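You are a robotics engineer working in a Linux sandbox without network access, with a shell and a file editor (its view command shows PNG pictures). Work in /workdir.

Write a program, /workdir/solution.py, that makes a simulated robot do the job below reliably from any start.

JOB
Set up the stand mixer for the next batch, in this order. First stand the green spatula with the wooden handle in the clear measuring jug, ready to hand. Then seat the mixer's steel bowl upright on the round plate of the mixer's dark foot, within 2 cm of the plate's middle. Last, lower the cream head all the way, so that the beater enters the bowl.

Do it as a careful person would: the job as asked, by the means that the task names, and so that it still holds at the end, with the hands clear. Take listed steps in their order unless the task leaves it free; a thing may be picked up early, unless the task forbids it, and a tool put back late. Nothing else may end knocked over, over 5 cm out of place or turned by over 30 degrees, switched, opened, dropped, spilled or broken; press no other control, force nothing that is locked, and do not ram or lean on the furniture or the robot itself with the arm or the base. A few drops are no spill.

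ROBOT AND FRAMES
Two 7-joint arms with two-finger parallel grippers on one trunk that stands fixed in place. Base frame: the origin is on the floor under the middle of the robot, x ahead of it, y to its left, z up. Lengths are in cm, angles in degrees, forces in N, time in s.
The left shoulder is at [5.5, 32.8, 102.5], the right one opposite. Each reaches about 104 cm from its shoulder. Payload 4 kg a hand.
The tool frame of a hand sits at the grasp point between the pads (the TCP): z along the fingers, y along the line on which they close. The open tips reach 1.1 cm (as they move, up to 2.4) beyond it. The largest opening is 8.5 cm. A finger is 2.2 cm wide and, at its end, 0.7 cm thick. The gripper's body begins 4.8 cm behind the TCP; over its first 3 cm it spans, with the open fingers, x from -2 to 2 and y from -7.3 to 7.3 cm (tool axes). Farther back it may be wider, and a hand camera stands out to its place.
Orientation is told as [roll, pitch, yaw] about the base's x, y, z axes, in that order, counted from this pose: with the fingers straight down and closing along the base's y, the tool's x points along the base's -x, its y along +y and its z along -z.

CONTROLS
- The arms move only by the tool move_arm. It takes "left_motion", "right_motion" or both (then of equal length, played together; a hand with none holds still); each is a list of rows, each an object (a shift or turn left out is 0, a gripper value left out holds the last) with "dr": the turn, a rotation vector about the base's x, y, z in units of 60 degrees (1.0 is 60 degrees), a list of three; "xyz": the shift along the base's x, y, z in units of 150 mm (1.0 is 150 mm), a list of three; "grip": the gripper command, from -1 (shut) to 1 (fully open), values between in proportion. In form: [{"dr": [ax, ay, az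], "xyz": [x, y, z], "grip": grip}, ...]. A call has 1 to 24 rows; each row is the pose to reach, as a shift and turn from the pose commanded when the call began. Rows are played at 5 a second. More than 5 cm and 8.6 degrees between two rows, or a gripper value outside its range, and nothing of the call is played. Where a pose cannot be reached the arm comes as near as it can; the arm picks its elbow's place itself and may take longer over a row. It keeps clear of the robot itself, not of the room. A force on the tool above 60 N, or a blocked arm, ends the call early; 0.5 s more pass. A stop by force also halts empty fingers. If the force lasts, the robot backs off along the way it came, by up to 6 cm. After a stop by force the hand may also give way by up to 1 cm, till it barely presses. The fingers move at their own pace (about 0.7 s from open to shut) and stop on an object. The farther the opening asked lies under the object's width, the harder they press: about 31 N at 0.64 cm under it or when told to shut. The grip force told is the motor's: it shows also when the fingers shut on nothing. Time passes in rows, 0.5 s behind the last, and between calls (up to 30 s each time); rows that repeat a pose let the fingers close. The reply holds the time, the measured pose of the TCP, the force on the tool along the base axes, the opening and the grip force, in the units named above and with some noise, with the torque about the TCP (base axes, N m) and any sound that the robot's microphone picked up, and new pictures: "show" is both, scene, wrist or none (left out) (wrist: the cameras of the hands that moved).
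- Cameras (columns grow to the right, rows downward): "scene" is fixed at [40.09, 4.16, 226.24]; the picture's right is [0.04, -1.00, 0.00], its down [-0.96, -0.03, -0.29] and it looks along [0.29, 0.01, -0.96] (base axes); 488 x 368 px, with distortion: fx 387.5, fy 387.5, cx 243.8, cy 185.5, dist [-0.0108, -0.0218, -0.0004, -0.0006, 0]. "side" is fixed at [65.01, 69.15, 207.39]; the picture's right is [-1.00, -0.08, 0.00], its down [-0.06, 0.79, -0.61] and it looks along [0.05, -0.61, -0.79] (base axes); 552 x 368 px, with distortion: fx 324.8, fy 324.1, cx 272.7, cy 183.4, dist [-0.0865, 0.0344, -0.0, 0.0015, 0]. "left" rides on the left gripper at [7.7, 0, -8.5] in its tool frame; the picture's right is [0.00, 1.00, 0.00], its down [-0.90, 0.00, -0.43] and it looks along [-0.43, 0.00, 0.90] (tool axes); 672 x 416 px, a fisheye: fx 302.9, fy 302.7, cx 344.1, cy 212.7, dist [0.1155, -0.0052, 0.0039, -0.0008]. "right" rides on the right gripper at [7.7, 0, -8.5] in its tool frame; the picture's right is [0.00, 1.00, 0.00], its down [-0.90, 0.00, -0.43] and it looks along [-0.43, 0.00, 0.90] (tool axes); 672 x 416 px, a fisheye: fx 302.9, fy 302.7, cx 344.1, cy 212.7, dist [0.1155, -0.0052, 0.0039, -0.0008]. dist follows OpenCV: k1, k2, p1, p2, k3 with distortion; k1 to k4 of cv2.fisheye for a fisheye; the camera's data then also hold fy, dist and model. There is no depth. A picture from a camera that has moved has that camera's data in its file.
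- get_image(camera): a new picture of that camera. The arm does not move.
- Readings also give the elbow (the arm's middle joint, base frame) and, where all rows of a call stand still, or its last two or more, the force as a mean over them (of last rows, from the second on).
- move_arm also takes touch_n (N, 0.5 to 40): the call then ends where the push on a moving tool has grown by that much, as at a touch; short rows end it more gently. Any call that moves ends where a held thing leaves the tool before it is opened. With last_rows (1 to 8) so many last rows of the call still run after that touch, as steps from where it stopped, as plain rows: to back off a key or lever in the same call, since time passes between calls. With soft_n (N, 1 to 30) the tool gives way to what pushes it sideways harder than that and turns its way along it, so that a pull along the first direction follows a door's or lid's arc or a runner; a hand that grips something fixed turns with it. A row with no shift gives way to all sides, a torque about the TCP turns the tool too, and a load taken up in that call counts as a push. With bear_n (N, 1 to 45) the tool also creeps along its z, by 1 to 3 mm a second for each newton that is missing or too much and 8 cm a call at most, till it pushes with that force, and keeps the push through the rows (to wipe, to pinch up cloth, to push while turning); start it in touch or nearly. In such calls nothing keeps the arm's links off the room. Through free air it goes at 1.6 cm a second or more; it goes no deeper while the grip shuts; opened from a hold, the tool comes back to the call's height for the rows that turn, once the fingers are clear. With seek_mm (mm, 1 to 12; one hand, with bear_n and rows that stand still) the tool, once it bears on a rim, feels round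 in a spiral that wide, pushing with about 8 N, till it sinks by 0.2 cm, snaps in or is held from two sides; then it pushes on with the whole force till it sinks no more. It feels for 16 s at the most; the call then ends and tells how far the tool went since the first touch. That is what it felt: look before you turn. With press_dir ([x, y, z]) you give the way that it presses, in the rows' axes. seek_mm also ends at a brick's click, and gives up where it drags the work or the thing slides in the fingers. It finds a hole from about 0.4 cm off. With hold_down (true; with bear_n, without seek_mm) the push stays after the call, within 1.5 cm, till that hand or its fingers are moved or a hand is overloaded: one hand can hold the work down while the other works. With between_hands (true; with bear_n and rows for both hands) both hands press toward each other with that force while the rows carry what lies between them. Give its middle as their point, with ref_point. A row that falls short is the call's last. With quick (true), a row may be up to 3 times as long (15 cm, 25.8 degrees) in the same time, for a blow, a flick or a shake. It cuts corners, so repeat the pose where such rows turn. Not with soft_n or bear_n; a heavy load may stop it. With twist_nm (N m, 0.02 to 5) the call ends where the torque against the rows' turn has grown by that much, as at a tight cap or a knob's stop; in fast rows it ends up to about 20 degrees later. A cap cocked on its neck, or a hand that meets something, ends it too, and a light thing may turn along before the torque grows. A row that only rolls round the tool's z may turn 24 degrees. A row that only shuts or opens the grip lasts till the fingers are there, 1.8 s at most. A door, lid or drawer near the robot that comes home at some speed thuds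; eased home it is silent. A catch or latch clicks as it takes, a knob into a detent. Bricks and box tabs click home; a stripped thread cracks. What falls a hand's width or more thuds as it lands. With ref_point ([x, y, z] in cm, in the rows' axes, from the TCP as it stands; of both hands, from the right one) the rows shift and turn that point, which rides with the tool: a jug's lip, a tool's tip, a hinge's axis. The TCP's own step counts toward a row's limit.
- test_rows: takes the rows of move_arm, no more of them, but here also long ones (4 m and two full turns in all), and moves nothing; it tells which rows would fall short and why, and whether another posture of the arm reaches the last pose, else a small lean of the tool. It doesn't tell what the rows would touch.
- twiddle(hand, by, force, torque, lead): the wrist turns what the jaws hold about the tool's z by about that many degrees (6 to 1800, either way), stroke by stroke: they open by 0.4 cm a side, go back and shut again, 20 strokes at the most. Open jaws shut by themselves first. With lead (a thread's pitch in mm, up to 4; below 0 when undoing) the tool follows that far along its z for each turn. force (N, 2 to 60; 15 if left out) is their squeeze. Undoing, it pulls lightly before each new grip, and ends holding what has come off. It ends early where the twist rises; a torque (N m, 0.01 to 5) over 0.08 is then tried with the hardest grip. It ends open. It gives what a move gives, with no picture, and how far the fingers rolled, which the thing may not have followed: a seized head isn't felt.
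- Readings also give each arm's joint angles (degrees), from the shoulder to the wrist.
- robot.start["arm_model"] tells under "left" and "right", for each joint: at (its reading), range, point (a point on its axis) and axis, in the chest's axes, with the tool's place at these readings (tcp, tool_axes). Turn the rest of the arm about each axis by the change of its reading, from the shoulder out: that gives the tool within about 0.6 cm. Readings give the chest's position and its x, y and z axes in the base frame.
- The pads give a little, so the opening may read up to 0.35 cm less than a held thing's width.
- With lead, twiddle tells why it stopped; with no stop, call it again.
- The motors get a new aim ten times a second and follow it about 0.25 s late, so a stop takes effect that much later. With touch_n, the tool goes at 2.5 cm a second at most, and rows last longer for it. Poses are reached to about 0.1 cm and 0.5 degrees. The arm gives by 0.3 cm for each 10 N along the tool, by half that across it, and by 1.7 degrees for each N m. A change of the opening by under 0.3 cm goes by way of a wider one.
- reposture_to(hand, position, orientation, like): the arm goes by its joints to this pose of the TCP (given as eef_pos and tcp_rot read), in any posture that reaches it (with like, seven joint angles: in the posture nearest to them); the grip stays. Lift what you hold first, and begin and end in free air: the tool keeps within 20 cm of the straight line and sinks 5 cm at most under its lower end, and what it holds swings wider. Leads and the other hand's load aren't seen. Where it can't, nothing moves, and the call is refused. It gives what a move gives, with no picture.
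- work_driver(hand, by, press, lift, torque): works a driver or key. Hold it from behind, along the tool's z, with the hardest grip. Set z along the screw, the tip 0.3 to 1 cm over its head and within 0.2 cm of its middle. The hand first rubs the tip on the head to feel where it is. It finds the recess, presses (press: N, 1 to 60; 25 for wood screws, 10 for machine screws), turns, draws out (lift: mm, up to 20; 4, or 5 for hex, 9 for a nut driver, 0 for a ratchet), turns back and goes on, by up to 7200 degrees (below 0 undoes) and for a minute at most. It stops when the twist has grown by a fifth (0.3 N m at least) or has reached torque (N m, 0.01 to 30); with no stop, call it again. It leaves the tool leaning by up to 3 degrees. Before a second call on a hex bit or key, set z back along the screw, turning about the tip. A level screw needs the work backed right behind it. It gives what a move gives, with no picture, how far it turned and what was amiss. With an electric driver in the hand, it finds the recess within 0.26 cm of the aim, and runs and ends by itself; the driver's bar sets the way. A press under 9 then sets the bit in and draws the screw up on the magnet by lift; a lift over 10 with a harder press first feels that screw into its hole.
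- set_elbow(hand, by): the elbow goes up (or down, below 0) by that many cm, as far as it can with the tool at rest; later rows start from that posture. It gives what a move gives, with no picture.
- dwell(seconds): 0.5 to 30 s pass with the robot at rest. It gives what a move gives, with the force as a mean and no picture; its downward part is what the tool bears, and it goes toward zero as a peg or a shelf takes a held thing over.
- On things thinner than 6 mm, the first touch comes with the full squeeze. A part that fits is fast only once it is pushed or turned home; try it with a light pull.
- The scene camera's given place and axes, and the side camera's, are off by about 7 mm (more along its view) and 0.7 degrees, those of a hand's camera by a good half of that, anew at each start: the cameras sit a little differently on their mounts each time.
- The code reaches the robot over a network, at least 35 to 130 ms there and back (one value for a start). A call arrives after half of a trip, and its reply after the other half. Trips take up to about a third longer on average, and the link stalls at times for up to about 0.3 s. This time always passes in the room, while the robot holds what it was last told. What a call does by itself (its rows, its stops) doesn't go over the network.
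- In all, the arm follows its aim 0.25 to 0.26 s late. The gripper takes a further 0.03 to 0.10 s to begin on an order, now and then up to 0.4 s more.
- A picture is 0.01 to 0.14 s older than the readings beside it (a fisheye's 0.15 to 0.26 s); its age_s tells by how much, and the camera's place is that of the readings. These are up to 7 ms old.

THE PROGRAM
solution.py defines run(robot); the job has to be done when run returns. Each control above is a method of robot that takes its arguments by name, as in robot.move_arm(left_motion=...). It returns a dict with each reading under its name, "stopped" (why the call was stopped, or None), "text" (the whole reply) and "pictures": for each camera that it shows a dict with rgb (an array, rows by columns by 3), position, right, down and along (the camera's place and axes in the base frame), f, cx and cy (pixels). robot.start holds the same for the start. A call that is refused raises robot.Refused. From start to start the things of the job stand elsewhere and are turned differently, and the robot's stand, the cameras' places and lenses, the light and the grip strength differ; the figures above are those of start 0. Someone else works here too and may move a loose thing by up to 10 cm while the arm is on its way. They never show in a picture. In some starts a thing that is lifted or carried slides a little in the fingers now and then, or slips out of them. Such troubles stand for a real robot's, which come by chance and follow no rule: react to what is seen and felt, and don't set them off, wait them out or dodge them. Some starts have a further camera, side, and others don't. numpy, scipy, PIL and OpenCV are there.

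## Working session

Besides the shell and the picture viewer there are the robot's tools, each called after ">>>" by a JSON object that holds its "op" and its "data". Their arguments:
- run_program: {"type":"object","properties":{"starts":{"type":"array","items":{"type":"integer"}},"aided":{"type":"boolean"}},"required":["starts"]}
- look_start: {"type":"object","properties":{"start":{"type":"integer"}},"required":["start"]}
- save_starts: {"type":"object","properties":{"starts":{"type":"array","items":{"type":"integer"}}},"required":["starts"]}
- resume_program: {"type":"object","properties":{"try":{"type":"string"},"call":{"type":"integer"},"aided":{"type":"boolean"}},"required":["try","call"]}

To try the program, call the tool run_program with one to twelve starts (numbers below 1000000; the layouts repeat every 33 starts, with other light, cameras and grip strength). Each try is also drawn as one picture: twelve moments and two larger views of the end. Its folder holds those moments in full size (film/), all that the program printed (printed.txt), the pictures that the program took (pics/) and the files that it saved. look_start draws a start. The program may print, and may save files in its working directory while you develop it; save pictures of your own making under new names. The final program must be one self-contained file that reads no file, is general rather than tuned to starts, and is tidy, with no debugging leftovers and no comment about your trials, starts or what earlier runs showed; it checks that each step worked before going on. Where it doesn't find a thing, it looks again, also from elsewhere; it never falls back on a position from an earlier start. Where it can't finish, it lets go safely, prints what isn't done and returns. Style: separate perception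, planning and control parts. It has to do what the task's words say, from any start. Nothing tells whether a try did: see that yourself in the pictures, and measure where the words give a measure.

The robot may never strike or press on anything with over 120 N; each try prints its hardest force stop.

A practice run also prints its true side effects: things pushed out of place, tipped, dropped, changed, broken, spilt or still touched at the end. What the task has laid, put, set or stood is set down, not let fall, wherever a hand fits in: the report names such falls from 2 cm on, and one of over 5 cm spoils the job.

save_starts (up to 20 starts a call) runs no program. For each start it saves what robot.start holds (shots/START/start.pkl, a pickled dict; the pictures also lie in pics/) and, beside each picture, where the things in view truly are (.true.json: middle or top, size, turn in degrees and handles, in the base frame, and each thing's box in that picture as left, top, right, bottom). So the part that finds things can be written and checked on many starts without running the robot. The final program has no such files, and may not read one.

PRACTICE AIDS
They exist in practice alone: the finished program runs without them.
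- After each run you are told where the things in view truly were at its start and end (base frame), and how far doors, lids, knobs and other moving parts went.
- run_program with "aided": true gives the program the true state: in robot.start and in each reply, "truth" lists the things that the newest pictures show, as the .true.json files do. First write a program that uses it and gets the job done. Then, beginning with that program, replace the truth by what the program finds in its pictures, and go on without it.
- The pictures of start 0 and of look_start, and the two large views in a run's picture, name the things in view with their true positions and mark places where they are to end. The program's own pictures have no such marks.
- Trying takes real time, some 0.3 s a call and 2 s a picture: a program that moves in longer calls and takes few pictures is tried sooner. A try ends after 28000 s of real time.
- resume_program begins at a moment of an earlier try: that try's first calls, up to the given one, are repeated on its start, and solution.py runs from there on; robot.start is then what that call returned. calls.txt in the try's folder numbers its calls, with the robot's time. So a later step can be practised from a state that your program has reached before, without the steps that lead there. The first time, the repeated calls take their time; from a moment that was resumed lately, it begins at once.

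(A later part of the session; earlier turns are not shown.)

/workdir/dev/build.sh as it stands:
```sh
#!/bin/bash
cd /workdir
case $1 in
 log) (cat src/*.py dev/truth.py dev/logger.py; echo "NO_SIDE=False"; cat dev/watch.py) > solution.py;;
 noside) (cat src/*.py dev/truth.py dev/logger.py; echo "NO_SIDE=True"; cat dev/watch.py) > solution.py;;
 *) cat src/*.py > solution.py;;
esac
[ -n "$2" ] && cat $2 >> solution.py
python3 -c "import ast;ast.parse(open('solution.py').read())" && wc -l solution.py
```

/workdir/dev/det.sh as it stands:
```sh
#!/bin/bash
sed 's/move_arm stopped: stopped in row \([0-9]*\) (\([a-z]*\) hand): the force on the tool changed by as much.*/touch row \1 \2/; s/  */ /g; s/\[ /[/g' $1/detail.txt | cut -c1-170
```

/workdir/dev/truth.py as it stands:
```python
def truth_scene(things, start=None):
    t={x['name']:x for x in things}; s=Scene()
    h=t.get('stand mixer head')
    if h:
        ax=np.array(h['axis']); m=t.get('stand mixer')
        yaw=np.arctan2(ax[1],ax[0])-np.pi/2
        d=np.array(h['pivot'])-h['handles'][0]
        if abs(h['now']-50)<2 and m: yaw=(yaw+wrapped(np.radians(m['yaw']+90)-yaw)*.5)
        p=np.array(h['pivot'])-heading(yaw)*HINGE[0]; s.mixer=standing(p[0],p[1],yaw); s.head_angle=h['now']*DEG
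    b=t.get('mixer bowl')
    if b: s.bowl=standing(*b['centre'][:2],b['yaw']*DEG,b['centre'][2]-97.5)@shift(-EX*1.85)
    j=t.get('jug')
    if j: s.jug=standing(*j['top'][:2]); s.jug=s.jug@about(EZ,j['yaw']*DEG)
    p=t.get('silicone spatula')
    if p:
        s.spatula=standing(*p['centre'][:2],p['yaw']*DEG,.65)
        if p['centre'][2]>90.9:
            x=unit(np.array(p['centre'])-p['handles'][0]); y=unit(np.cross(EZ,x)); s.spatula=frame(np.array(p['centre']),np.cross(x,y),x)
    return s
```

```bash
cd /workdir; for r in runs/030_*; do cp $r/log.pkl data/$(basename $r).pkl; done; for s in 101 103 102; do echo "#### $s"; dev/det.sh runs/030_start$s | sed -n '/== seat_bowl/,/== lower_head/p' | cut -c1-140; done; echo; dev/det.sh runs/030_start105 | sed -n '/== stand_sp/,/== seat_bowl/p' | cut -c1-140; grep -c '<<<<' runs/030_*/detail.txt
```

```text
#### 101
== seat_bowl call 90 t=159 cpu=45
 find mixer v39+4 True s0.58 2.0s [77.78 0.14 89.98] yaw -0 tilt 0 err [0.08 0.14 -0.02] 0.2deg
 find bowl v39+4 True s0.51 2.5s [61.7 28.02 89.94] yaw 3 tilt 0 err [0.25 0.24 -0.06] 3.5deg
 track bowl v43+4 True s0.52 0.9s [61.64 28.02 89.95] yaw 3 tilt 0 err [0.2 0.23 -0.06] 3.2deg
 see_bowl_handle bowl v43+4 s0.00 0.4s [61.63 28.01 89.94] yaw 3 tilt 0 err [0.19 0.22 -0.07] 2.9deg
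 track bowl v47+1 True s0.56 0.2s [65.19 27.78 89.93] yaw -0 tilt 0 shifted [3.56 -0.23 -0.01] err [-2.54 -0.42 -0.07] 0.2deg <<<<<<
 track bowl v48+1 False s0.02 0.1s [65.19 27.78 89.93] yaw -0 tilt 0 err [-5.14 -0.42 -0.07] 0.2deg <<<<<<
Trouble: the bowl doesn't show where it is expected.
== seat_bowl call 119 t=216 cpu=56
 find mixer v49+4 True s0.58 2.2s [77.76 0.14 89.98] yaw -0 tilt 0 err [0.06 0.14 -0.02] 0.1deg
 find bowl v49+4 True s0.49 2.0s [70.54 28.38 89.97] yaw -1 tilt 0 shifted [5.35 0.61 0.05] err [0.2 0.16 -0.04] 0.8deg
 track bowl v53+4 True s0.48 1.1s [70.49 28.41 89.97] yaw -1 tilt 0 err [0.16 0.19 -0.04] 0.7deg
 see_bowl_handle bowl v53+4 s0.00 0.4s [70.46 28.42 89.96] yaw -1 tilt 0 err [0.14 0.17 -0.04] 1.5deg
 track bowl v57+1 True s0.57 0.2s [70.36 28.06 89.94] yaw -1 tilt 0 err [0.05 -0.16 -0.07] 0.6deg
 track bowl v58+1 True s0.58 0.1s [70.33 28. 89.94] yaw -1 tilt 0 err [0.02 -0.22 -0.08] 0.9deg
 track bowl v59+1 True s0.52 0.2s [70.37 28.09 89.93] yaw -1 tilt 0 err [0.07 -0.15 -0.08] 1.3deg
 in_hand bowl v60+4 s0.54 1.2s [70.09 28.13 92.24] yaw -2 tilt 1 err [0.11 0.02 -0.08] 1.1deg
 track mixer v60+4 True s0.58 1.7s [77.72 0.06 89.96] yaw -0 tilt 0 err [0.02 0.06 -0.04] 0.0deg
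 in_hand bowl v64+4 s0.57 0.9s [71.13 17.6 97.49] yaw -39 tilt 1 err [0.2 -0.06 -0.12] 2.1deg
 track mixer v64+4 True s0.45 1.0s [77.64 -0.06 89.91] yaw -0 tilt 0 err [-0.06 -0.06 -0.09] 0.2deg
 in_hand bowl v68+4 s0.58 1.1s [71.19 7.46 97.39] yaw -61 tilt 1 err [0.02 -0.05 -0.01] 0.1deg
 track mixer v68+4 True s0.35 1.3s [77.65 -0.04 89.9 ] yaw -0 tilt 0 err [-0.05 -0.04 -0.1 ] 0.2deg
 in_hand bowl v72+4 s0.58 1.0s [73.22 2.71 97.58] yaw -60 tilt 1 err [0.1 -0.09 -0.02] 1.1deg
 track mixer v72+4 True s0.52 1.3s [77.65 -0.02 89.9 ] yaw -0 tilt 0 err [-0.05 -0.02 -0.1 ] 0.0deg
 in_hand bowl v76+4 s0.56 1.1s [77.09 0.78 95.65] yaw -61 tilt 0 err [-0. -0.12 -0.05] 0.3deg
 track mixer v76+4 True s0.60 1.0s [77.65 0. 89.9 ] yaw 0 tilt 0 err [-0.05 0. -0.1 ] 0.0deg
 [175] touch row 1 left
 track bowl v80+1 True s0.60 0.2s [77.23 0.77 93.99] yaw -62 tilt 0 err [0.05 -0.15 -0.12] 1.0deg
 find mixer v81+4 True s0.55 1.2s [77.64 0.09 89.89] yaw 0 tilt 0 err [-0.06 0.09 -0.11] 0.0deg
 find bowl v81+4 True s0.53 1.1s [77.18 0.95 93.94] yaw -61 tilt 0 err [0.03 0.03 -0.17] 0.2deg
== lower_head call 186 t=309 cpu=85
#### 103
== seat_bowl call 79 t=138 cpu=45
 find mixer v39+4 True s0.55 2.4s [72.34 -1.18 89.93] yaw 0 tilt 0 err [0.04 0.02 -0.07] 0.1deg
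 find bowl v39+4 True s0.53 1.9s [71.17 24.69 89.97] yaw -3 tilt 0 err [0.13 -0.11 -0.03] 2.6deg
 track bowl v43+4 True s0.58 0.8s [71.22 24.66 89.98] yaw -3 tilt 0 err [0.18 -0.15 -0.02] 2.8deg
 see_bowl_handle bowl v43+4 s0.00 0.2s [71.22 24.68 89.99] yaw 1 tilt 0 err [0.19 -0.01 -0.02] 1.0deg
 track bowl v47+1 False s0.01 0.1s [71.22 24.68 89.99] yaw 1 tilt 0 err [-6.41 1.69 -0.02] 1.0deg <<<<<<
Trouble: the bowl doesn't show where it is expected.
== seat_bowl call 96 t=172 cpu=55
 find mixer v48+4 True s0.53 1.5s [72.42 -1.2 89.92] yaw 0 tilt 0 err [0.12 0. -0.08] 0.1deg
 find bowl v48+4 True s0.53 1.5s [77.8 22.91 89.99] yaw -3 tilt 0 shifted [6.55 -1.76 0.01] err [0.16 -0.2 -0.01] 2.8deg
 track bowl v52+4 True s0.56 1.0s [77.82 22.9 89.99] yaw -2 tilt 0 err [0.19 -0.18 -0.01] 1.9deg
 see_bowl_handle bowl v52+4 s0.00 0.3s [77.81 22.91 90. ] yaw 3 tilt 0 err [0.18 -0.02 -0.01] 3.1deg
 track bowl v56+1 True s0.59 0.4s [77.63 22.9 89.96] yaw 3 tilt 0 err [0.02 -0.03 -0.05] 3.0deg
 track bowl v57+1 True s0.60 0.3s [77.61 22.91 89.96] yaw 3 tilt 0 err [0. -0.02 -0.05] 3.1deg
 track bowl v58+1 True s0.58 0.2s [77.69 22.87 89.96] yaw 3 tilt 0 err [0.07 -0.05 -0.05] 3.0deg
 in_hand bowl v59+4 s0.55 1.3s [77.16 23.02 91.96] yaw 2 tilt 2 err [0.09 0.17 -0.09] 4.5deg
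 track mixer v59+4 True s0.53 1.6s [72.41 -1.2 89.9 ] yaw 0 tilt 0 err [0.11 -0. -0.1 ] 0.1deg
 in_hand bowl v63+4 s0.56 1.0s [70.51 16.06 97.68] yaw -34 tilt 2 err [0.24 0.09 -0.06] 5.7deg
 track mixer v63+4 True s0.47 1.0s [72.4 -1.22 89.86] yaw 0 tilt 0 err [0.1 -0.01 -0.14] 0.0deg
 in_hand bowl v67+4 s0.58 1.3s [67.85 6.29 97.47] yaw -55 tilt 2 err [0.2 0.03 0.03] 4.7deg
 track mixer v67+4 True s0.45 1.7s [72.37 -1.24 89.85] yaw 0 tilt 0 err [0.07 -0.04 -0.15] 0.0deg
 in_hand bowl v71+4 s0.59 1.4s [69.68 3.5 97.66] yaw -57 tilt 2 err [0.13 -0.01 0.01] 3.4deg
 track mixer v71+4 True s0.43 1.9s [72.38 -1.15 89.85] yaw 0 tilt 0 err [0.08 0.05 -0.15] 0.1deg
 in_hand bowl v75+4 s0.55 1.1s [71.91 -0.4 95.49] yaw -57 tilt 0 err [0.18 -0.06 0.1 ] 3.4deg
 track mixer v75+4 True s0.58 1.6s [72.39 -1.16 89.85] yaw 0 tilt 0 err [0.09 0.04 -0.15] 0.0deg
 [149] touch row 2 left
 track bowl v79+1 True s0.63 0.1s [71.93 -0.29 94.17] yaw -55 tilt 0 err [0.13 0.08 0.06] 3.6deg
 find mixer v80+4 True s0.53 2.0s [72.34 -1.1 89.84] yaw 0 tilt 0 err [0.04 0.1 -0.16] 0.1deg
 find bowl v80+4 True s0.54 1.5s [71.9 -0.2 94.07] yaw -56 tilt 0 err [0.09 0.17 -0.04] 3.5deg
== lower_head call 160 t=262 cpu=86
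#### 102
== seat_bowl call 85 t=141 cpu=40
 find mixer v39+4 True s0.55 2.4s [75.06 2.33 89.95] yaw 5 tilt 0 err [-0.12 0.04 -0.05] 0.2deg
 find bowl v39+4 True s0.47 1.7s [79.34 30.62 89.93] yaw -3 tilt 0 err [-0.1 -0.18 -0.07] 3.3deg
 track bowl v43+4 True s0.53 0.7s [79.35 30.52 89.97] yaw -4 tilt 0 err [-0.08 -0.27 -0.03] 3.6deg
 see_bowl_handle bowl v43+4 s0.00 0.2s [79.36 30.5 89.98] yaw -4 tilt 0 err [-0.07 -0.3 -0.02] 4.1deg
 track bowl v47+1 True s0.65 0.3s [79.38 30.34 89.99] yaw -4 tilt 0 err [-0.05 -0.46 -0.02] 4.0deg
 track bowl v48+1 True s0.61 0.3s [79.34 30.38 89.99] yaw -4 tilt 0 err [-0.09 -0.43 -0.02] 4.0deg
 track bowl v49+1 True s0.57 0.3s [79.41 30.37 89.98] yaw -4 tilt 0 err [-0.03 -0.45 -0.02] 4.3deg
 in_hand bowl v50+4 s0.47 1.1s [77.97 30.08 92.27] yaw -1 tilt 2 shifted [-1.55 -0.28 -0.31] err [-0.03 -0.55 0.38] 8.3deg
 track mixer v50+4 True s0.55 2.2s [75.13 2.3 89.96] yaw 5 tilt 0 err [-0.05 0.02 -0.04] 0.1deg
 [112] touch row 2 left
Trouble: the bowl can't be brought to the plate with this grip.
== seat_bowl call 114 t=185 cpu=53
 find mixer v54+4 True s0.56 1.6s [75.16 2.3 89.96] yaw 5 tilt 0 err [-0.02 0.02 -0.04] 0.2deg
 find bowl v54+4 True s0.49 1.6s [79.3 29.88 89.9 ] yaw -1 tilt 0 err [-0. -0.34 -0.11] 7.9deg
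 track bowl v58+4 True s0.56 1.0s [79.34 29.89 89.95] yaw -1 tilt 0 err [0.03 -0.33 -0.06] 8.1deg
 see_bowl_handle bowl v58+4 s0.00 0.4s [79.36 29.88 89.95] yaw 7 tilt 0 err [0.03 -0.07 -0.06] 0.1deg
 track bowl v62+1 True s0.58 0.3s [79.12 30.02 89.91] yaw 7 tilt 0 err [-0.2 0.05 -0.1 ] 0.3deg
 track bowl v63+1 True s0.59 0.2s [79.17 30.13 89.92] yaw 7 tilt 0 err [-0.15 0.16 -0.1 ] 0.4deg
 track bowl v64+1 True s0.49 0.1s [79.21 30.18 89.92] yaw 6 tilt 0 err [-0.11 0.2 -0.09] 0.5deg
 in_hand bowl v65+4 s0.56 1.1s [78.38 29.51 92.28] yaw 4 tilt 2 err [-0.16 0.15 -0.08] 1.4deg
 track mixer v65+4 True s0.55 1.7s [75.12 2.47 89.94] yaw 5 tilt 0 err [-0.06 0.18 -0.06] 0.1deg
 in_hand bowl v69+4 s0.59 1.2s [72.71 22.6 97.44] yaw -27 tilt 2 err [-0.05 0.11 -0.03] 0.9deg
 track mixer v69+4 True s0.54 1.7s [75.15 2.48 89.93] yaw 5 tilt 0 err [-0.03 0.19 -0.07] 0.1deg
 in_hand bowl v73+4 s0.53 1.1s [69.09 13.86 97.8 ] yaw -43 tilt 2 err [-0.02 0.09 -0.06] 0.0deg
 track mixer v73+4 True s0.41 2.2s [75.17 2.59 89.73] yaw 5 tilt 0 err [-0.01 0.3 -0.27] 0.1deg
 in_hand bowl v77+4 s0.57 0.8s [70.41 5.26 97.21] yaw -53 tilt 2 err [-0.07 0.09 -0.07] 0.0deg
 track mixer v77+4 True s0.49 1.2s [75.15 2.51 89.73] yaw 5 tilt 0 err [-0.03 0.22 -0.27] 0.0deg
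 in_hand bowl v81+4 s0.58 1.1s [74.54 3.49 95.42] yaw -53 tilt 1 err [-0.1 0.03 -0.19] 0.3deg
 track mixer v81+4 True s0.57 1.6s [75.13 2.55 89.74] yaw 5 tilt 0 err [-0.05 0.26 -0.26] 0.0deg
 [168] touch row 2 left
 track bowl v85+1 True s0.64 0.1s [74.56 3.25 94.07] yaw -52 tilt 0 err [-0.04 0.19 -0.04] 0.4deg
 find mixer v86+4 True s0.53 1.6s [75.1 2.59 89.72] yaw 5 tilt 0 err [-0.08 0.3 -0.28] 0.1deg
 find bowl v86+4 True s0.54 1.2s [74.55 3.26 93.96] yaw -51 tilt 0 err [-0.06 0.22 -0.14] 0.5deg
== lower_head call 179 t=275 cpu=82

== stand_spatula call 26 t=45 cpu=10
 find spatula v12+4 True s0.59 5.7s [63.1 -26.27 90.79] yaw -179 tilt 0 err [-0.1 0.03 0.14] 0.5deg
 track jug v12+4 True s0.19 0.5s [99.28 -27.24 89.9 ] yaw -3 tilt 0 err [-0.22 0.06 -0.1 ] 0.0deg
 find bag v12+4 True s0.60 1.2s [94.25 -56.68 89.99] yaw -0 tilt 1 
 track spatula v16+1 True s0.58 0.3s [63.11 -26.33 90.82] yaw -179 tilt 0 err [-0.09 -0.03 0.17] 0.7deg
 track spatula v17+1 True s0.57 0.5s [63.1 -26.4 90.83] yaw -179 tilt 0 err [-0.1 -0.1 0.18] 0.7deg
 track spatula v18+1 True s0.58 0.1s [63.11 -26.37 90.82] yaw -179 tilt 0 err [-0.09 -0.07 0.17] 0.6deg
 in_hand spatula v19+1 s0.57 0.5s [63.38 -26.37 96.09] yaw -179 tilt 0 err [-0.12 0.03 0.09] 0.2deg
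 track jug v20+4 True s0.17 0.6s [99.45 -27.19 89.9 ] yaw 0 tilt 0 err [-0.05 0.11 -0.1 ] 0.0deg
 in_hand spatula v24+4 s0.54 0.9s [98.66 -27.17 122.26] yaw -4 tilt 89 err [-0.04 0.03 0.16] 0.0deg
 stays jug v24+4 True s0.14 0.5s [99.55 -27.23 89.9 ] yaw -0 tilt 0 err [0.05 0.07 -0.1 ] 0.0deg
 in_hand spatula v28+4 s0.55 0.5s [98.74 -27.2 121.77] yaw 16 tilt 90 err [-0.06 0.1 0.27] 0.0deg
 stays jug v28+4 True s0.13 0.3s [99.59 -27.23 89.9 ] yaw -0 tilt 0 err [0.09 0.07 -0.1 ] 0.0deg
 [67] touch row 7 right
 stays jug v32+3 False s0.08 0.3s [99.59 -27.23 89.9 ] yaw -0 tilt 0 err [0.09 0.07 -0.1 ] 0.0deg
Trouble: the blade isn't seen and felt to be on the jug's floor.
== stand_spatula call 73 t=119 cpu=27
 track jug v35+4 True s0.25 0.5s [99.61 -27.26 89.9 ] yaw -1 tilt 0 err [0.11 0.04 -0.1 ] 0.0deg
 in_hand spatula v39+4 s0.56 0.5s [99.18 -27.06 121.87] yaw 6 tilt 90 err [-0.02 0.04 0.27] 0.0deg
 stays jug v39+4 True s0.24 0.3s [99.61 -27.23 89.9 ] yaw -1 tilt 0 err [0.11 0.07 -0.1 ] 0.0deg
 in_hand spatula v43+4 s0.55 0.6s [98.91 -27.45 121.59] yaw 122 tilt 90 err [0.01 0.05 0.19] 0.0deg
 stays jug v43+4 True s0.24 0.3s [99.62 -27.21 89.9 ] yaw -1 tilt 0 err [0.12 0.09 -0.1 ] 0.0deg
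 [90] touch row 7 right
 stays jug v47+3 True s0.18 0.2s [99.62 -27.21 89.9 ] yaw -1 tilt 0 err [0.12 0.09 -0.1 ] 0.0deg
 find spatula v50+4 True s0.56 3.6s [103.93 -26.52 102.87] yaw -170 tilt 68 shifted [2.94 0.53 -0.78] err [0.13 0.08 0.17] 0.0deg
 track jug v50+4 False s0.12 0.4s [99.63 -27.2 89.91] yaw -1 tilt 0 err [0.23 0.2 -0.09] 0.0deg
 find bag v50+4 True s0.58 0.9s [94.35 -56.59 90.02] yaw -1 tilt 1 
== seat_bowl call 106 t=162 cpu=37
runs/030_start100/detail.txt:0
runs/030_start101/detail.txt:2
runs/030_start102/detail.txt:0
runs/030_start103/detail.txt:1
runs/030_start104/detail.txt:0
runs/030_start105/detail.txt:0
runs/030_start106/detail.txt:0
runs/030_start107/detail.txt:0
runs/030_start108/detail.txt:0
runs/030_start109/detail.txt:1
runs/030_start110/detail.txt:0
runs/030_start99/detail.txt:0
```

```bash
cd /workdir; grep -B3 -A3 '<<<<' runs/030_start109/detail.txt | cut -c1-170; dev/build.sh noside
```

```text
== survey call 0 t=0 cpu=1
  find mixer v4+4 True s0.56 1.3s [ 60.91 -68.23  90.  ] yaw 38 tilt 0 err [ 0.11  0.3  -0.  ] 0.6deg
  find bowl v4+4 True s0.49 1.9s [ 61.16 -21.25  89.98] yaw 0 tilt 0 err [ 0.52  1.66 -0.02] 45.3deg <<<<<<
  find bag v4+4 True s0.54 1.2s [  23.26 -103.2    90.01] yaw 135 tilt 0 
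  map_room bag v4+4  s0.54 1.6s [  23.26 -103.2    90.01] yaw 135 tilt 0 
  jug_places  v4+4  s0.00 4.1s [[ 41.21 -88.35] [  3.12 -73.57] [ 95.8  -26.09] [  9.28 -66.58]] 
2516 solution.py
```

>>> {"op": "run_program", "data": {"starts": [112,113,114,116,117,118,119,120,121,144,148,146], "aided": true}}

```text
start 112: the program ran to its end; ended at 248 s after 157 calls; force stops 0; side effects: none; picture: runs/031_start112/film.png
truly, at the start (base frame, cm): silicone spatula middle [57.1, 2.7, 90.6], turned -96.0 degrees; jug top [78.6, -24.4, 90.4], turned 160.0 degrees; mixer bowl middle [71.5, 32.8, 97.5], turned 0.0 degrees; stand mixer middle [84.7, 5.0, 101.2], turned -90.0 degrees; stand mixer head middle [94.3, 5.0, 126.2], turned to 50.0 degrees (shut 0.0, open 50.0); measuring jug middle [77.2, -23.9, 97.2], turned 160.0 degrees
truly, at the end (base frame, cm): silicone spatula middle [75.3, -21.5, 102.8], turned -40.0 degrees; jug top [78.6, -24.4, 90.4], turned 160.0 degrees; mixer bowl middle [78.5, 4.3, 101.6], turned -57.0 degrees; stand mixer middle [84.7, 5.0, 101.2], turned -90.0 degrees; stand mixer head middle [85.8, 5.0, 118.6], turned to -0.0 degrees (shut 0.0, open 50.0)
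truly, parts that move: stand mixer head turns from 0 (shut) to 50 (open) degrees: 50 at the start, -0 to 50 on the way, -0 at the end; stand mixer beater turns from 0 (shut) to 180 (open) degrees: 0 at the start, 0 to 0 on the way, 0 at the end; stand mixer speed dial turns from 0 (shut) to 120 (open) degrees: 0 at the start, 0 to 0 on the way, 0 at the end; right dry goods cupboard sliding door slides from 0 (shut) to 440 (open) mm: 0 at the start, 0 to 0 on the way, 0 at the end; dial turns from 0 (shut) to 355 (open) degrees: 0 at the start, 0 to 0 on the way, 0 at the end
Done: the spatula stands in the jug, the bowl is on the plate and the head is down.
== end call 157 t=248 cpu=45 pictures 74

start 113: the program ran to its end; ended at 323 s after 205 calls; force stops 0; side effects: none; picture: runs/031_start113/film.png
truly, at the start (base frame, cm): silicone spatula middle [57.8, -1.0, 90.6], turned 95.0 degrees; jug top [61.4, -29.1, 90.4], turned -97.0 degrees; mixer bowl middle [88.3, 33.7, 97.5], turned 0.0 degrees; stand mixer middle [84.7, 5.0, 101.2], turned -90.0 degrees; stand mixer head middle [94.3, 5.0, 126.2], turned to 50.0 degrees (shut 0.0, open 50.0); measuring jug middle [61.2, -30.6, 97.2], turned -97.0 degrees
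truly, at the end (base frame, cm): silicone spatula middle [61.7, -33.5, 102.8], turned 95.0 degrees; jug top [61.3, -29.1, 90.4], turned -97.0 degrees; mixer bowl middle [78.2, 4.3, 101.6], turned -69.0 degrees; stand mixer middle [84.7, 5.0, 101.2], turned -90.0 degrees; stand mixer head middle [85.8, 5.0, 118.6], turned to -0.0 degrees (shut 0.0, open 50.0); measuring jug middle [61.2, -30.5, 97.2], turned -97.0 degrees
truly, parts that move: stand mixer head turns from 0 (shut) to 50 (open) degrees: 50 at the start, -0 to 50 on the way, -0 at the end; stand mixer beater turns from 0 (shut) to 180 (open) degrees: 0 at the start, 0 to 0 on the way, 0 at the end; right dry goods cupboard sliding door slides from 0 (shut) to 440 (open) mm: 0 at the start, 0 to 0 on the way, 0 at the end; stand mixer speed dial turns from 0 (shut) to 120 (open) degrees: 0 at the start, 0 to 0 on the way, 0 at the end; dial turns from 0 (shut) to 355 (open) degrees: 0 at the start, 0 to 0 on the way, 0 at the end; left dry goods cupboard sliding door slides from 0 (shut) to 440 (open) mm: 0 at the start, 0 to 0 on the way, 0 at the end
Trouble: the fingertips don't come to rest on the spatula.
Trouble: the spatula had to be slid out of a tight spot.
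   [75] move_arm stopped: stopped in row 2 (left hand): the held thing left the tool; the commanded pose is now the measured one
Trouble: the left arm stopped: stopped in row 2 (left hand): the held thing left the tool; the commanded pose is now the measured one.
Done: the spatula stands in the jug, the bowl is on the plate and the head is down.
== end call 205 t=322 cpu=67 pictures 94

start 114: the program ran to its end; ended at 250 s after 158 calls; force stops 0; side effects: none; picture: runs/031_start114/film.png
truly, at the start (base frame, cm): silicone spatula middle [57.6, -34.1, 90.6], turned 133.0 degrees; jug top [90.4, -34.6, 90.4], turned 76.0 degrees; mixer bowl middle [67.8, 26.8, 97.5], turned 0.0 degrees; stand mixer middle [79.7, 0.0, 101.2], turned -90.0 degrees; stand mixer head middle [89.3, 0.0, 126.2], turned to 50.0 degrees (shut 0.0, open 50.0); dial middle [64.7, 61.0, 94.8], turned to 0.0 degrees (shut 0.0, open 355.0); kitchen timer middle [64.7, 61.0, 91.7], turned -90.0 degrees
truly, at the end (base frame, cm): silicone spatula middle [94.1, -36.8, 102.7], turned 152.0 degrees; jug top [90.3, -34.6, 90.4], turned 76.0 degrees; mixer bowl middle [73.2, -0.5, 101.6], turned -56.0 degrees; stand mixer middle [79.7, 0.0, 101.2], turned -90.0 degrees; stand mixer head middle [80.8, 0.0, 118.6], turned to -0.0 degrees (shut 0.0, open 50.0)
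truly, parts that move: stand mixer head turns from 0 (shut) to 50 (open) degrees: 50 at the start, -0 to 50 on the way, -0 at the end; dial turns from 0 (shut) to 355 (open) degrees: 0 at the start, 0 to 0 on the way, 0 at the end; stand mixer beater turns from 0 (shut) to 180 (open) degrees: 0 at the start, 0 to 0 on the way, 0 at the end; stand mixer speed dial turns from 0 (shut) to 120 (open) degrees: 0 at the start, 0 to 0 on the way, 0 at the end; top grey unit drawer slides from 0 (shut) to 475 (open) mm: 0 at the start, 0 to 0 on the way, 0 at the end
Done: the spatula stands in the jug, the bowl is on the plate and the head is down.
== end call 158 t=250 cpu=46 pictures 74

start 116: the program ran to its end; ended at 307 s after 201 calls; force stops 0; side effects: none; picture: runs/031_start116/film.png
truly, at the start (base frame, cm): silicone spatula middle [62.9, -33.1, 90.6], turned -30.0 degrees; jug top [86.5, -30.0, 90.4], turned 12.0 degrees; mixer bowl middle [75.8, 28.6, 97.5], turned 0.0 degrees; stand mixer middle [85.1, -6.3, 101.2], turned -86.0 degrees; stand mixer head middle [94.7, -5.6, 126.2], turned to 49.9 degrees (shut 0.0, open 50.0)
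truly, at the end (base frame, cm): silicone spatula middle [89.8, -27.2, 102.7], turned -140.0 degrees; jug top [86.3, -30.0, 90.4], turned 12.0 degrees; mixer bowl middle [78.9, -7.4, 101.6], turned -40.0 degrees; stand mixer middle [85.1, -6.3, 101.2], turned -86.0 degrees; stand mixer head middle [86.2, -6.2, 118.6], turned to -0.0 degrees (shut 0.0, open 50.0)
truly, parts that move: stand mixer head turns from 0 (shut) to 50 (open) degrees: 49.9 at the start, -0 to 49.9 on the way, -0 at the end; top deck oven temperature dial turns from 0 (shut) to 270 (open) degrees: 0 at the start, 0 to 0 on the way, 0 at the end; dial turns from 0 (shut) to 355 (open) degrees: 0 at the start, 0 to 0 on the way, 0 at the end; stand mixer beater turns from 0 (shut) to 180 (open) degrees: 0 at the start, 0 to 0 on the way, 0 at the end; stand mixer speed dial turns from 0 (shut) to 120 (open) degrees: 0 at the start, 0 to 0 on the way, 0 at the end; right dry goods cupboard sliding door slides from 0 (shut) to 440 (open) mm: 0 at the start, 0 to 0 on the way, 0 at the end
   [52] move_arm stopped: stopped in row 15 (right hand): the held thing left the tool; the commanded pose is now the measured one
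Trouble: the right arm stopped: stopped in row 15 (right hand): the held thing left the tool; the commanded pose is now the measured one.
Done: the spatula stands in the jug, the bowl is on the plate and the head is down.
== end call 201 t=307 cpu=57 pictures 87

start 117: the program ran to its end; ended at 261 s after 167 calls; force stops 0; side effects: none; picture: runs/031_start117/film.png
truly, at the start (base frame, cm): silicone spatula middle [56.9, -9.7, 90.6], turned 87.0 degrees; jug top [94.5, -25.7, 90.4], turned -26.0 degrees; mixer bowl middle [67.6, 26.6, 97.5], turned 0.0 degrees; stand mixer middle [84.7, 0.0, 101.2], turned -90.0 degrees; stand mixer head middle [94.3, 0.0, 126.2], turned to 50.0 degrees (shut 0.0, open 50.0)
truly, at the end (base frame, cm): silicone spatula middle [98.9, -25.9, 102.7], turned 175.0 degrees; jug top [94.4, -25.7, 90.4], turned -26.0 degrees; mixer bowl middle [78.4, -0.4, 101.6], turned -45.0 degrees; stand mixer middle [84.7, 0.0, 101.2], turned -90.0 degrees; stand mixer head middle [85.8, 0.0, 118.6], turned to -0.0 degrees (shut 0.0, open 50.0)
truly, parts that move: stand mixer head turns from 0 (shut) to 50 (open) degrees: 50 at the start, -0 to 50 on the way, -0 at the end; dial turns from 0 (shut) to 355 (open) degrees: 0 at the start, 0 to 0 on the way, 0 at the end; stand mixer beater turns from 0 (shut) to 180 (open) degrees: 0 at the start, 0 to 0 on the way, 0 at the end; stand mixer speed dial turns from 0 (shut) to 120 (open) degrees: 0 at the start, 0 to 0 on the way, 0 at the end; right dry goods cupboard sliding door slides from 0 (shut) to 440 (open) mm: 0 at the start, 0 to 0 on the way, 0 at the end
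Done: the spatula stands in the jug, the bowl is on the plate and the head is down.
== end call 167 t=261 cpu=48 pictures 74

start 118: the program ran to its end; ended at 274 s after 168 calls; force stops 0; side effects: none; picture: runs/031_start118/film.png
truly, at the start (base frame, cm): silicone spatula middle [68.9, -32.7, 90.6], turned 94.0 degrees; jug top [83.4, -31.0, 90.4], turned -12.0 degrees; mixer bowl middle [70.9, 26.4, 97.5], turned 0.0 degrees; stand mixer middle [84.7, 0.0, 101.2], turned -90.0 degrees; stand mixer head middle [94.3, 0.0, 126.2], turned to 50.0 degrees (shut 0.0, open 50.0)
truly, at the end (base frame, cm): silicone spatula middle [86.3, -34.1, 102.7], turned 138.0 degrees; jug top [83.3, -31.0, 90.4], turned -12.0 degrees; mixer bowl middle [78.5, -0.4, 101.6], turned -46.0 degrees; stand mixer middle [84.7, 0.0, 101.2], turned -90.0 degrees; stand mixer head middle [85.8, 0.0, 118.6], turned to -0.0 degrees (shut 0.0, open 50.0)
truly, parts that move: stand mixer head turns from 0 (shut) to 50 (open) degrees: 50 at the start, -0 to 50 on the way, -0 at the end; dial turns from 0 (shut) to 355 (open) degrees: 0 at the start, 0 to 0 on the way, 0 at the end; stand mixer beater turns from 0 (shut) to 180 (open) degrees: 0 at the start, 0 to 0 on the way, 0 at the end; stand mixer speed dial turns from 0 (shut) to 120 (open) degrees: 0 at the start, 0 to 0 on the way, 0 at the end; top grey unit drawer slides from 0 (shut) to 475 (open) mm: 0 at the start, 0 to 0 on the way, 0 at the end
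Done: the spatula stands in the jug, the bowl is on the plate and the head is down.
== end call 168 t=274 cpu=50 pictures 74

start 119: the program ran to its end; ended at 335 s after 220 calls; force stops 0; side effects: none; picture: runs/031_start119/film.png
truly, at the start (base frame, cm): silicone spatula middle [56.3, -40.8, 90.6], turned -110.0 degrees; jug top [87.9, -31.3, 90.4], turned -168.0 degrees; mixer bowl middle [58.4, 23.2, 97.5], turned 0.0 degrees; stand mixer middle [86.5, 6.8, 101.2], turned -173.0 degrees; stand mixer head middle [87.6, -2.7, 126.2], turned to 49.9 degrees (shut 0.0, open 50.0); dial middle [64.7, 56.0, 94.8], turned to 0.0 degrees (shut 0.0, open 355.0); kitchen timer middle [64.7, 56.0, 91.7], turned -90.0 degrees
truly, at the end (base frame, cm): silicone spatula middle [91.4, -28.4, 102.8], turned -140.0 degrees; jug top [87.8, -31.3, 90.4], turned -168.0 degrees; mixer bowl middle [87.0, 13.8, 101.6], turned 8.0 degrees; stand mixer middle [86.5, 6.8, 101.2], turned -173.0 degrees; stand mixer head middle [86.6, 5.7, 118.6], turned to -0.0 degrees (shut 0.0, open 50.0)
truly, parts that move: stand mixer head turns from 0 (shut) to 50 (open) degrees: 49.9 at the start, -0 to 49.9 on the way, -0 at the end; dial turns from 0 (shut) to 355 (open) degrees: 0 at the start, 0 to 0 on the way, 0 at the end; top deck oven temperature dial turns from 0 (shut) to 270 (open) degrees: 0 at the start, 0 to 0 on the way, 0 at the end; stand mixer speed dial turns from 0 (shut) to 120 (open) degrees: 0 at the start, 0 to 0 on the way, 0 at the end; right dry goods cupboard sliding door slides from 0 (shut) to 440 (open) mm: 0 at the start, 0 to 0 on the way, 0 at the end; stand mixer beater turns from 0 (shut) to 180 (open) degrees: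 0 at the start, 0 to 0 on the way, 0 at the end
   [40] move_arm stopped: stopped in row 2 (right hand): the held thing left the tool; the commanded pose is now the measured one
Trouble: the right arm stopped: stopped in row 2 (right hand): the held thing left the tool; the commanded pose is now the measured one.
Trouble: the bowl has slid in the fingers.
Done: the spatula stands in the jug, the bowl is on the plate and the head is down.
== end call 220 t=335 cpu=62 pictures 95

start 120: the program ran to its end; ended at 234 s after 160 calls; force stops 0; side effects: none; picture: runs/031_start120/film.png
truly, at the start (base frame, cm): silicone spatula middle [61.0, -15.0, 90.6], turned -99.0 degrees; jug top [91.3, -22.0, 90.4], turned -12.0 degrees; mixer bowl middle [65.6, 41.2, 97.5], turned 0.0 degrees; stand mixer middle [84.7, 0.0, 101.2], turned -90.0 degrees; stand mixer head middle [94.3, 0.0, 126.2], turned to 50.0 degrees (shut 0.0, open 50.0)
truly, at the end (base frame, cm): silicone spatula middle [94.5, -19.1, 102.9], turned -137.0 degrees; jug top [91.1, -22.1, 90.4], turned -12.0 degrees; mixer bowl middle [78.3, -0.8, 101.6], turned -64.0 degrees; stand mixer middle [84.7, 0.0, 101.2], turned -90.0 degrees; stand mixer head middle [85.8, 0.0, 118.6], turned to -0.0 degrees (shut 0.0, open 50.0)
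truly, parts that move: stand mixer head turns from 0 (shut) to 50 (open) degrees: 50 at the start, -0 to 50 on the way, -0 at the end; stand mixer beater turns from 0 (shut) to 180 (open) degrees: 0 at the start, 0 to 0 on the way, 0 at the end; stand mixer speed dial turns from 0 (shut) to 120 (open) degrees: 0 at the start, 0 to 0 on the way, 0 at the end; right dry goods cupboard sliding door slides from 0 (shut) to 440 (open) mm: 0 at the start, 0 to 0 on the way, 0 at the end; dial turns from 0 (shut) to 355 (open) degrees: 0 at the start, 0 to 0 on the way, 0 at the end
Done: the spatula stands in the jug, the bowl is on the plate and the head is down.
== end call 160 t=234 cpu=50 pictures 80

start 121: the program ran to its end; ended at 300 s after 180 calls; force stops 0; side effects: none; picture: runs/031_start121/film.png
truly, at the start (base frame, cm): silicone spatula middle [48.7, -20.5, 90.6], turned -96.0 degrees; jug top [70.3, -34.2, 90.4], turned 25.0 degrees; mixer bowl middle [70.2, 24.0, 97.5], turned 0.0 degrees; stand mixer middle [76.3, -1.1, 101.2], turned -91.0 degrees; stand mixer head middle [85.8, -1.3, 126.2], turned to 49.5 degrees (shut 0.0, open 50.0); measuring jug middle [71.6, -33.6, 97.2], turned 25.0 degrees; dial middle [59.7, 61.0, 94.8], turned to 0.0 degrees (shut 0.0, open 355.0); kitchen timer middle [59.7, 61.0, 91.7], turned -90.0 degrees
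truly, at the end (base frame, cm): silicone spatula middle [73.0, -30.8, 102.7], turned -128.0 degrees; jug top [70.2, -34.2, 90.4], turned 25.0 degrees; mixer bowl middle [69.9, -1.7, 101.6], turned -56.0 degrees; stand mixer middle [76.3, -1.1, 101.2], turned -91.0 degrees; stand mixer head middle [77.4, -1.2, 118.6], turned to -0.0 degrees (shut 0.0, open 50.0)
truly, parts that move: stand mixer head turns from 0 (shut) to 50 (open) degrees: 49.5 at the start, -0 to 49.8 on the way, -0 at the end; dial turns from 0 (shut) to 355 (open) degrees: 0 at the start, 0 to 0 on the way, 0 at the end; top deck oven temperature dial turns from 0 (shut) to 270 (open) degrees: 0 at the start, 0 to 0 on the way, 0 at the end; stand mixer beater turns from 0 (shut) to 180 (open) degrees: 0 at the start, 0 to 0 on the way, 0 at the end; stand mixer speed dial turns from 0 (shut) to 120 (open) degrees: 0 at the start, 0 to 0 on the way, 0 at the end; right dry goods cupboard sliding door slides from 0 (shut) to 440 (open) mm: 0 at the start, 0 to 0 on the way, 0 at the end
Trouble: the spatula is no longer where it was.
Done: the spatula stands in the jug, the bowl is on the plate and the head is down.
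== end call 180 t=299 cpu=59 pictures 80

start 144: the program ran to its end; ended at 440 s after 288 calls; force stops 0; side effects: none; picture: runs/031_start144/film.png
truly, at the start (base frame, cm): silicone spatula middle [58.6, -8.1, 90.6], turned -75.0 degrees; jug top [71.6, -34.3, 90.4], turned -143.0 degrees; mixer bowl middle [65.6, 30.1, 97.5], turned 0.0 degrees; stand mixer middle [83.0, -1.6, 101.2], turned -5.0 degrees; stand mixer head middle [83.8, 8.0, 126.2], turned to 49.9 degrees (shut 0.0, open 50.0); measuring jug middle [70.4, -35.2, 97.2], turned -143.0 degrees
truly, at the end (base frame, cm): silicone spatula middle [74.4, -37.6, 102.8], turned 126.0 degrees; jug top [71.5, -34.2, 90.4], turned -143.0 degrees; mixer bowl middle [83.4, -8.9, 101.6], turned -24.0 degrees; stand mixer middle [83.0, -1.6, 101.2], turned -5.0 degrees; stand mixer head middle [83.1, -0.5, 118.6], turned to -0.0 degrees (shut 0.0, open 50.0)
truly, parts that move: stand mixer head turns from 0 (shut) to 50 (open) degrees: 49.9 at the start, -0 to 50 on the way, -0 at the end; dial turns from 0 (shut) to 355 (open) degrees: 0 at the start, 0 to 0 on the way, 0 at the end; stand mixer beater turns from 0 (shut) to 180 (open) degrees: 0 at the start, 0 to 0 on the way, 0 at the end; stand mixer speed dial turns from 0 (shut) to 120 (open) degrees: 0 at the start, 0 to 0 on the way, 0 at the end; right dry goods cupboard sliding door slides from 0 (shut) to 440 (open) mm: 0 at the start, 0 to 0 on the way, 0 at the end
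Trouble: the spatula is no longer where it was.
Trouble: the bowl can't be brought to the plate with this grip.
Trouble: the bowl can't be brought to the plate with this grip.
Trouble: the bowl can't be brought to the plate with this grip.
Done: the spatula stands in the jug, the bowl is on the plate and the head is down.
== end call 288 t=439 cpu=78 pictures 122

start 148: the program ran to its end; ended at 247 s after 157 calls; force stops 0; side effects: none; picture: runs/031_start148/film.png
truly, at the start (base frame, cm): silicone spatula middle [52.8, -15.9, 90.6], turned 82.0 degrees; jug top [72.4, -38.0, 90.4], turned -97.0 degrees; mixer bowl middle [75.3, 25.4, 97.5], turned 0.0 degrees; stand mixer middle [79.7, -5.0, 101.2], turned -90.0 degrees; stand mixer head middle [89.3, -5.0, 126.2], turned to 50.0 degrees (shut 0.0, open 50.0); measuring jug middle [72.2, -39.5, 97.2], turned -97.0 degrees; dial middle [64.7, 56.0, 94.8], turned to 0.0 degrees (shut 0.0, open 355.0); kitchen timer middle [64.7, 56.0, 91.7], turned -90.0 degrees
truly, at the end (base frame, cm): silicone spatula middle [75.3, -41.2, 102.7], turned 128.0 degrees; jug top [72.3, -38.0, 90.4], turned -97.0 degrees; mixer bowl middle [73.4, -5.6, 101.6], turned -64.0 degrees; stand mixer middle [79.7, -5.0, 101.2], turned -90.0 degrees; stand mixer head middle [80.8, -5.0, 118.6], turned to -0.0 degrees (shut 0.0, open 50.0)
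truly, parts that move: stand mixer head turns from 0 (shut) to 50 (open) degrees: 50 at the start, -0 to 50 on the way, -0 at the end; dial turns from 0 (shut) to 355 (open) degrees: 0 at the start, 0 to 0 on the way, 0 at the end; stand mixer beater turns from 0 (shut) to 180 (open) degrees: 0 at the start, 0 to 0 on the way, 0 at the end; right dry goods cupboard sliding door slides from 0 (shut) to 440 (open) mm: 0 at the start, 0 to 0 on the way, 0 at the end; stand mixer speed dial turns from 0 (shut) to 120 (open) degrees: 0 at the start, 0 to 0 on the way, 0 at the end
Done: the spatula stands in the jug, the bowl is on the plate and the head is down.
== end call 157 t=246 cpu=52 pictures 74

start 146: the program ran to its end; ended at 274 s after 176 calls; force stops 0; side effects: none; picture: runs/031_start146/film.png
truly, at the start (base frame, cm): silicone spatula middle [57.8, -1.0, 90.6], turned 95.0 degrees; jug top [61.4, -29.1, 90.4], turned -97.0 degrees; mixer bowl middle [88.3, 33.7, 97.5], turned 0.0 degrees; stand mixer middle [84.7, 5.0, 101.2], turned -90.0 degrees; stand mixer head middle [94.3, 5.0, 126.2], turned to 50.0 degrees (shut 0.0, open 50.0); measuring jug middle [61.2, -30.6, 97.2], turned -97.0 degrees
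truly, at the end (base frame, cm): silicone spatula middle [65.5, -30.4, 102.9], turned 163.0 degrees; jug top [61.1, -29.2, 90.4], turned -97.0 degrees; mixer bowl middle [78.3, 4.3, 101.6], turned -60.0 degrees; stand mixer middle [84.7, 5.0, 101.2], turned -90.0 degrees; stand mixer head middle [85.8, 5.0, 118.6], turned to -0.0 degrees (shut 0.0, open 50.0); measuring jug middle [61.0, -30.6, 97.2], turned -97.0 degrees
truly, parts that move: stand mixer head turns from 0 (shut) to 50 (open) degrees: 50 at the start, -0 to 50 on the way, -0 at the end; stand mixer beater turns from 0 (shut) to 180 (open) degrees: 0 at the start, 0 to 0 on the way, 0 at the end; right dry goods cupboard sliding door slides from 0 (shut) to 440 (open) mm: 0 at the start, 0 to 0 on the way, 0 at the end; stand mixer speed dial turns from 0 (shut) to 120 (open) degrees: 0 at the start, 0 to 0 on the way, 0 at the end; dial turns from 0 (shut) to 355 (open) degrees: 0 at the start, 0 to 0 on the way, 0 at the end
Trouble: the fingertips don't come to rest on the spatula.
Done: the spatula stands in the jug, the bowl is on the plate and the head is down.
== end call 176 t=273 cpu=57 pictures 84
```

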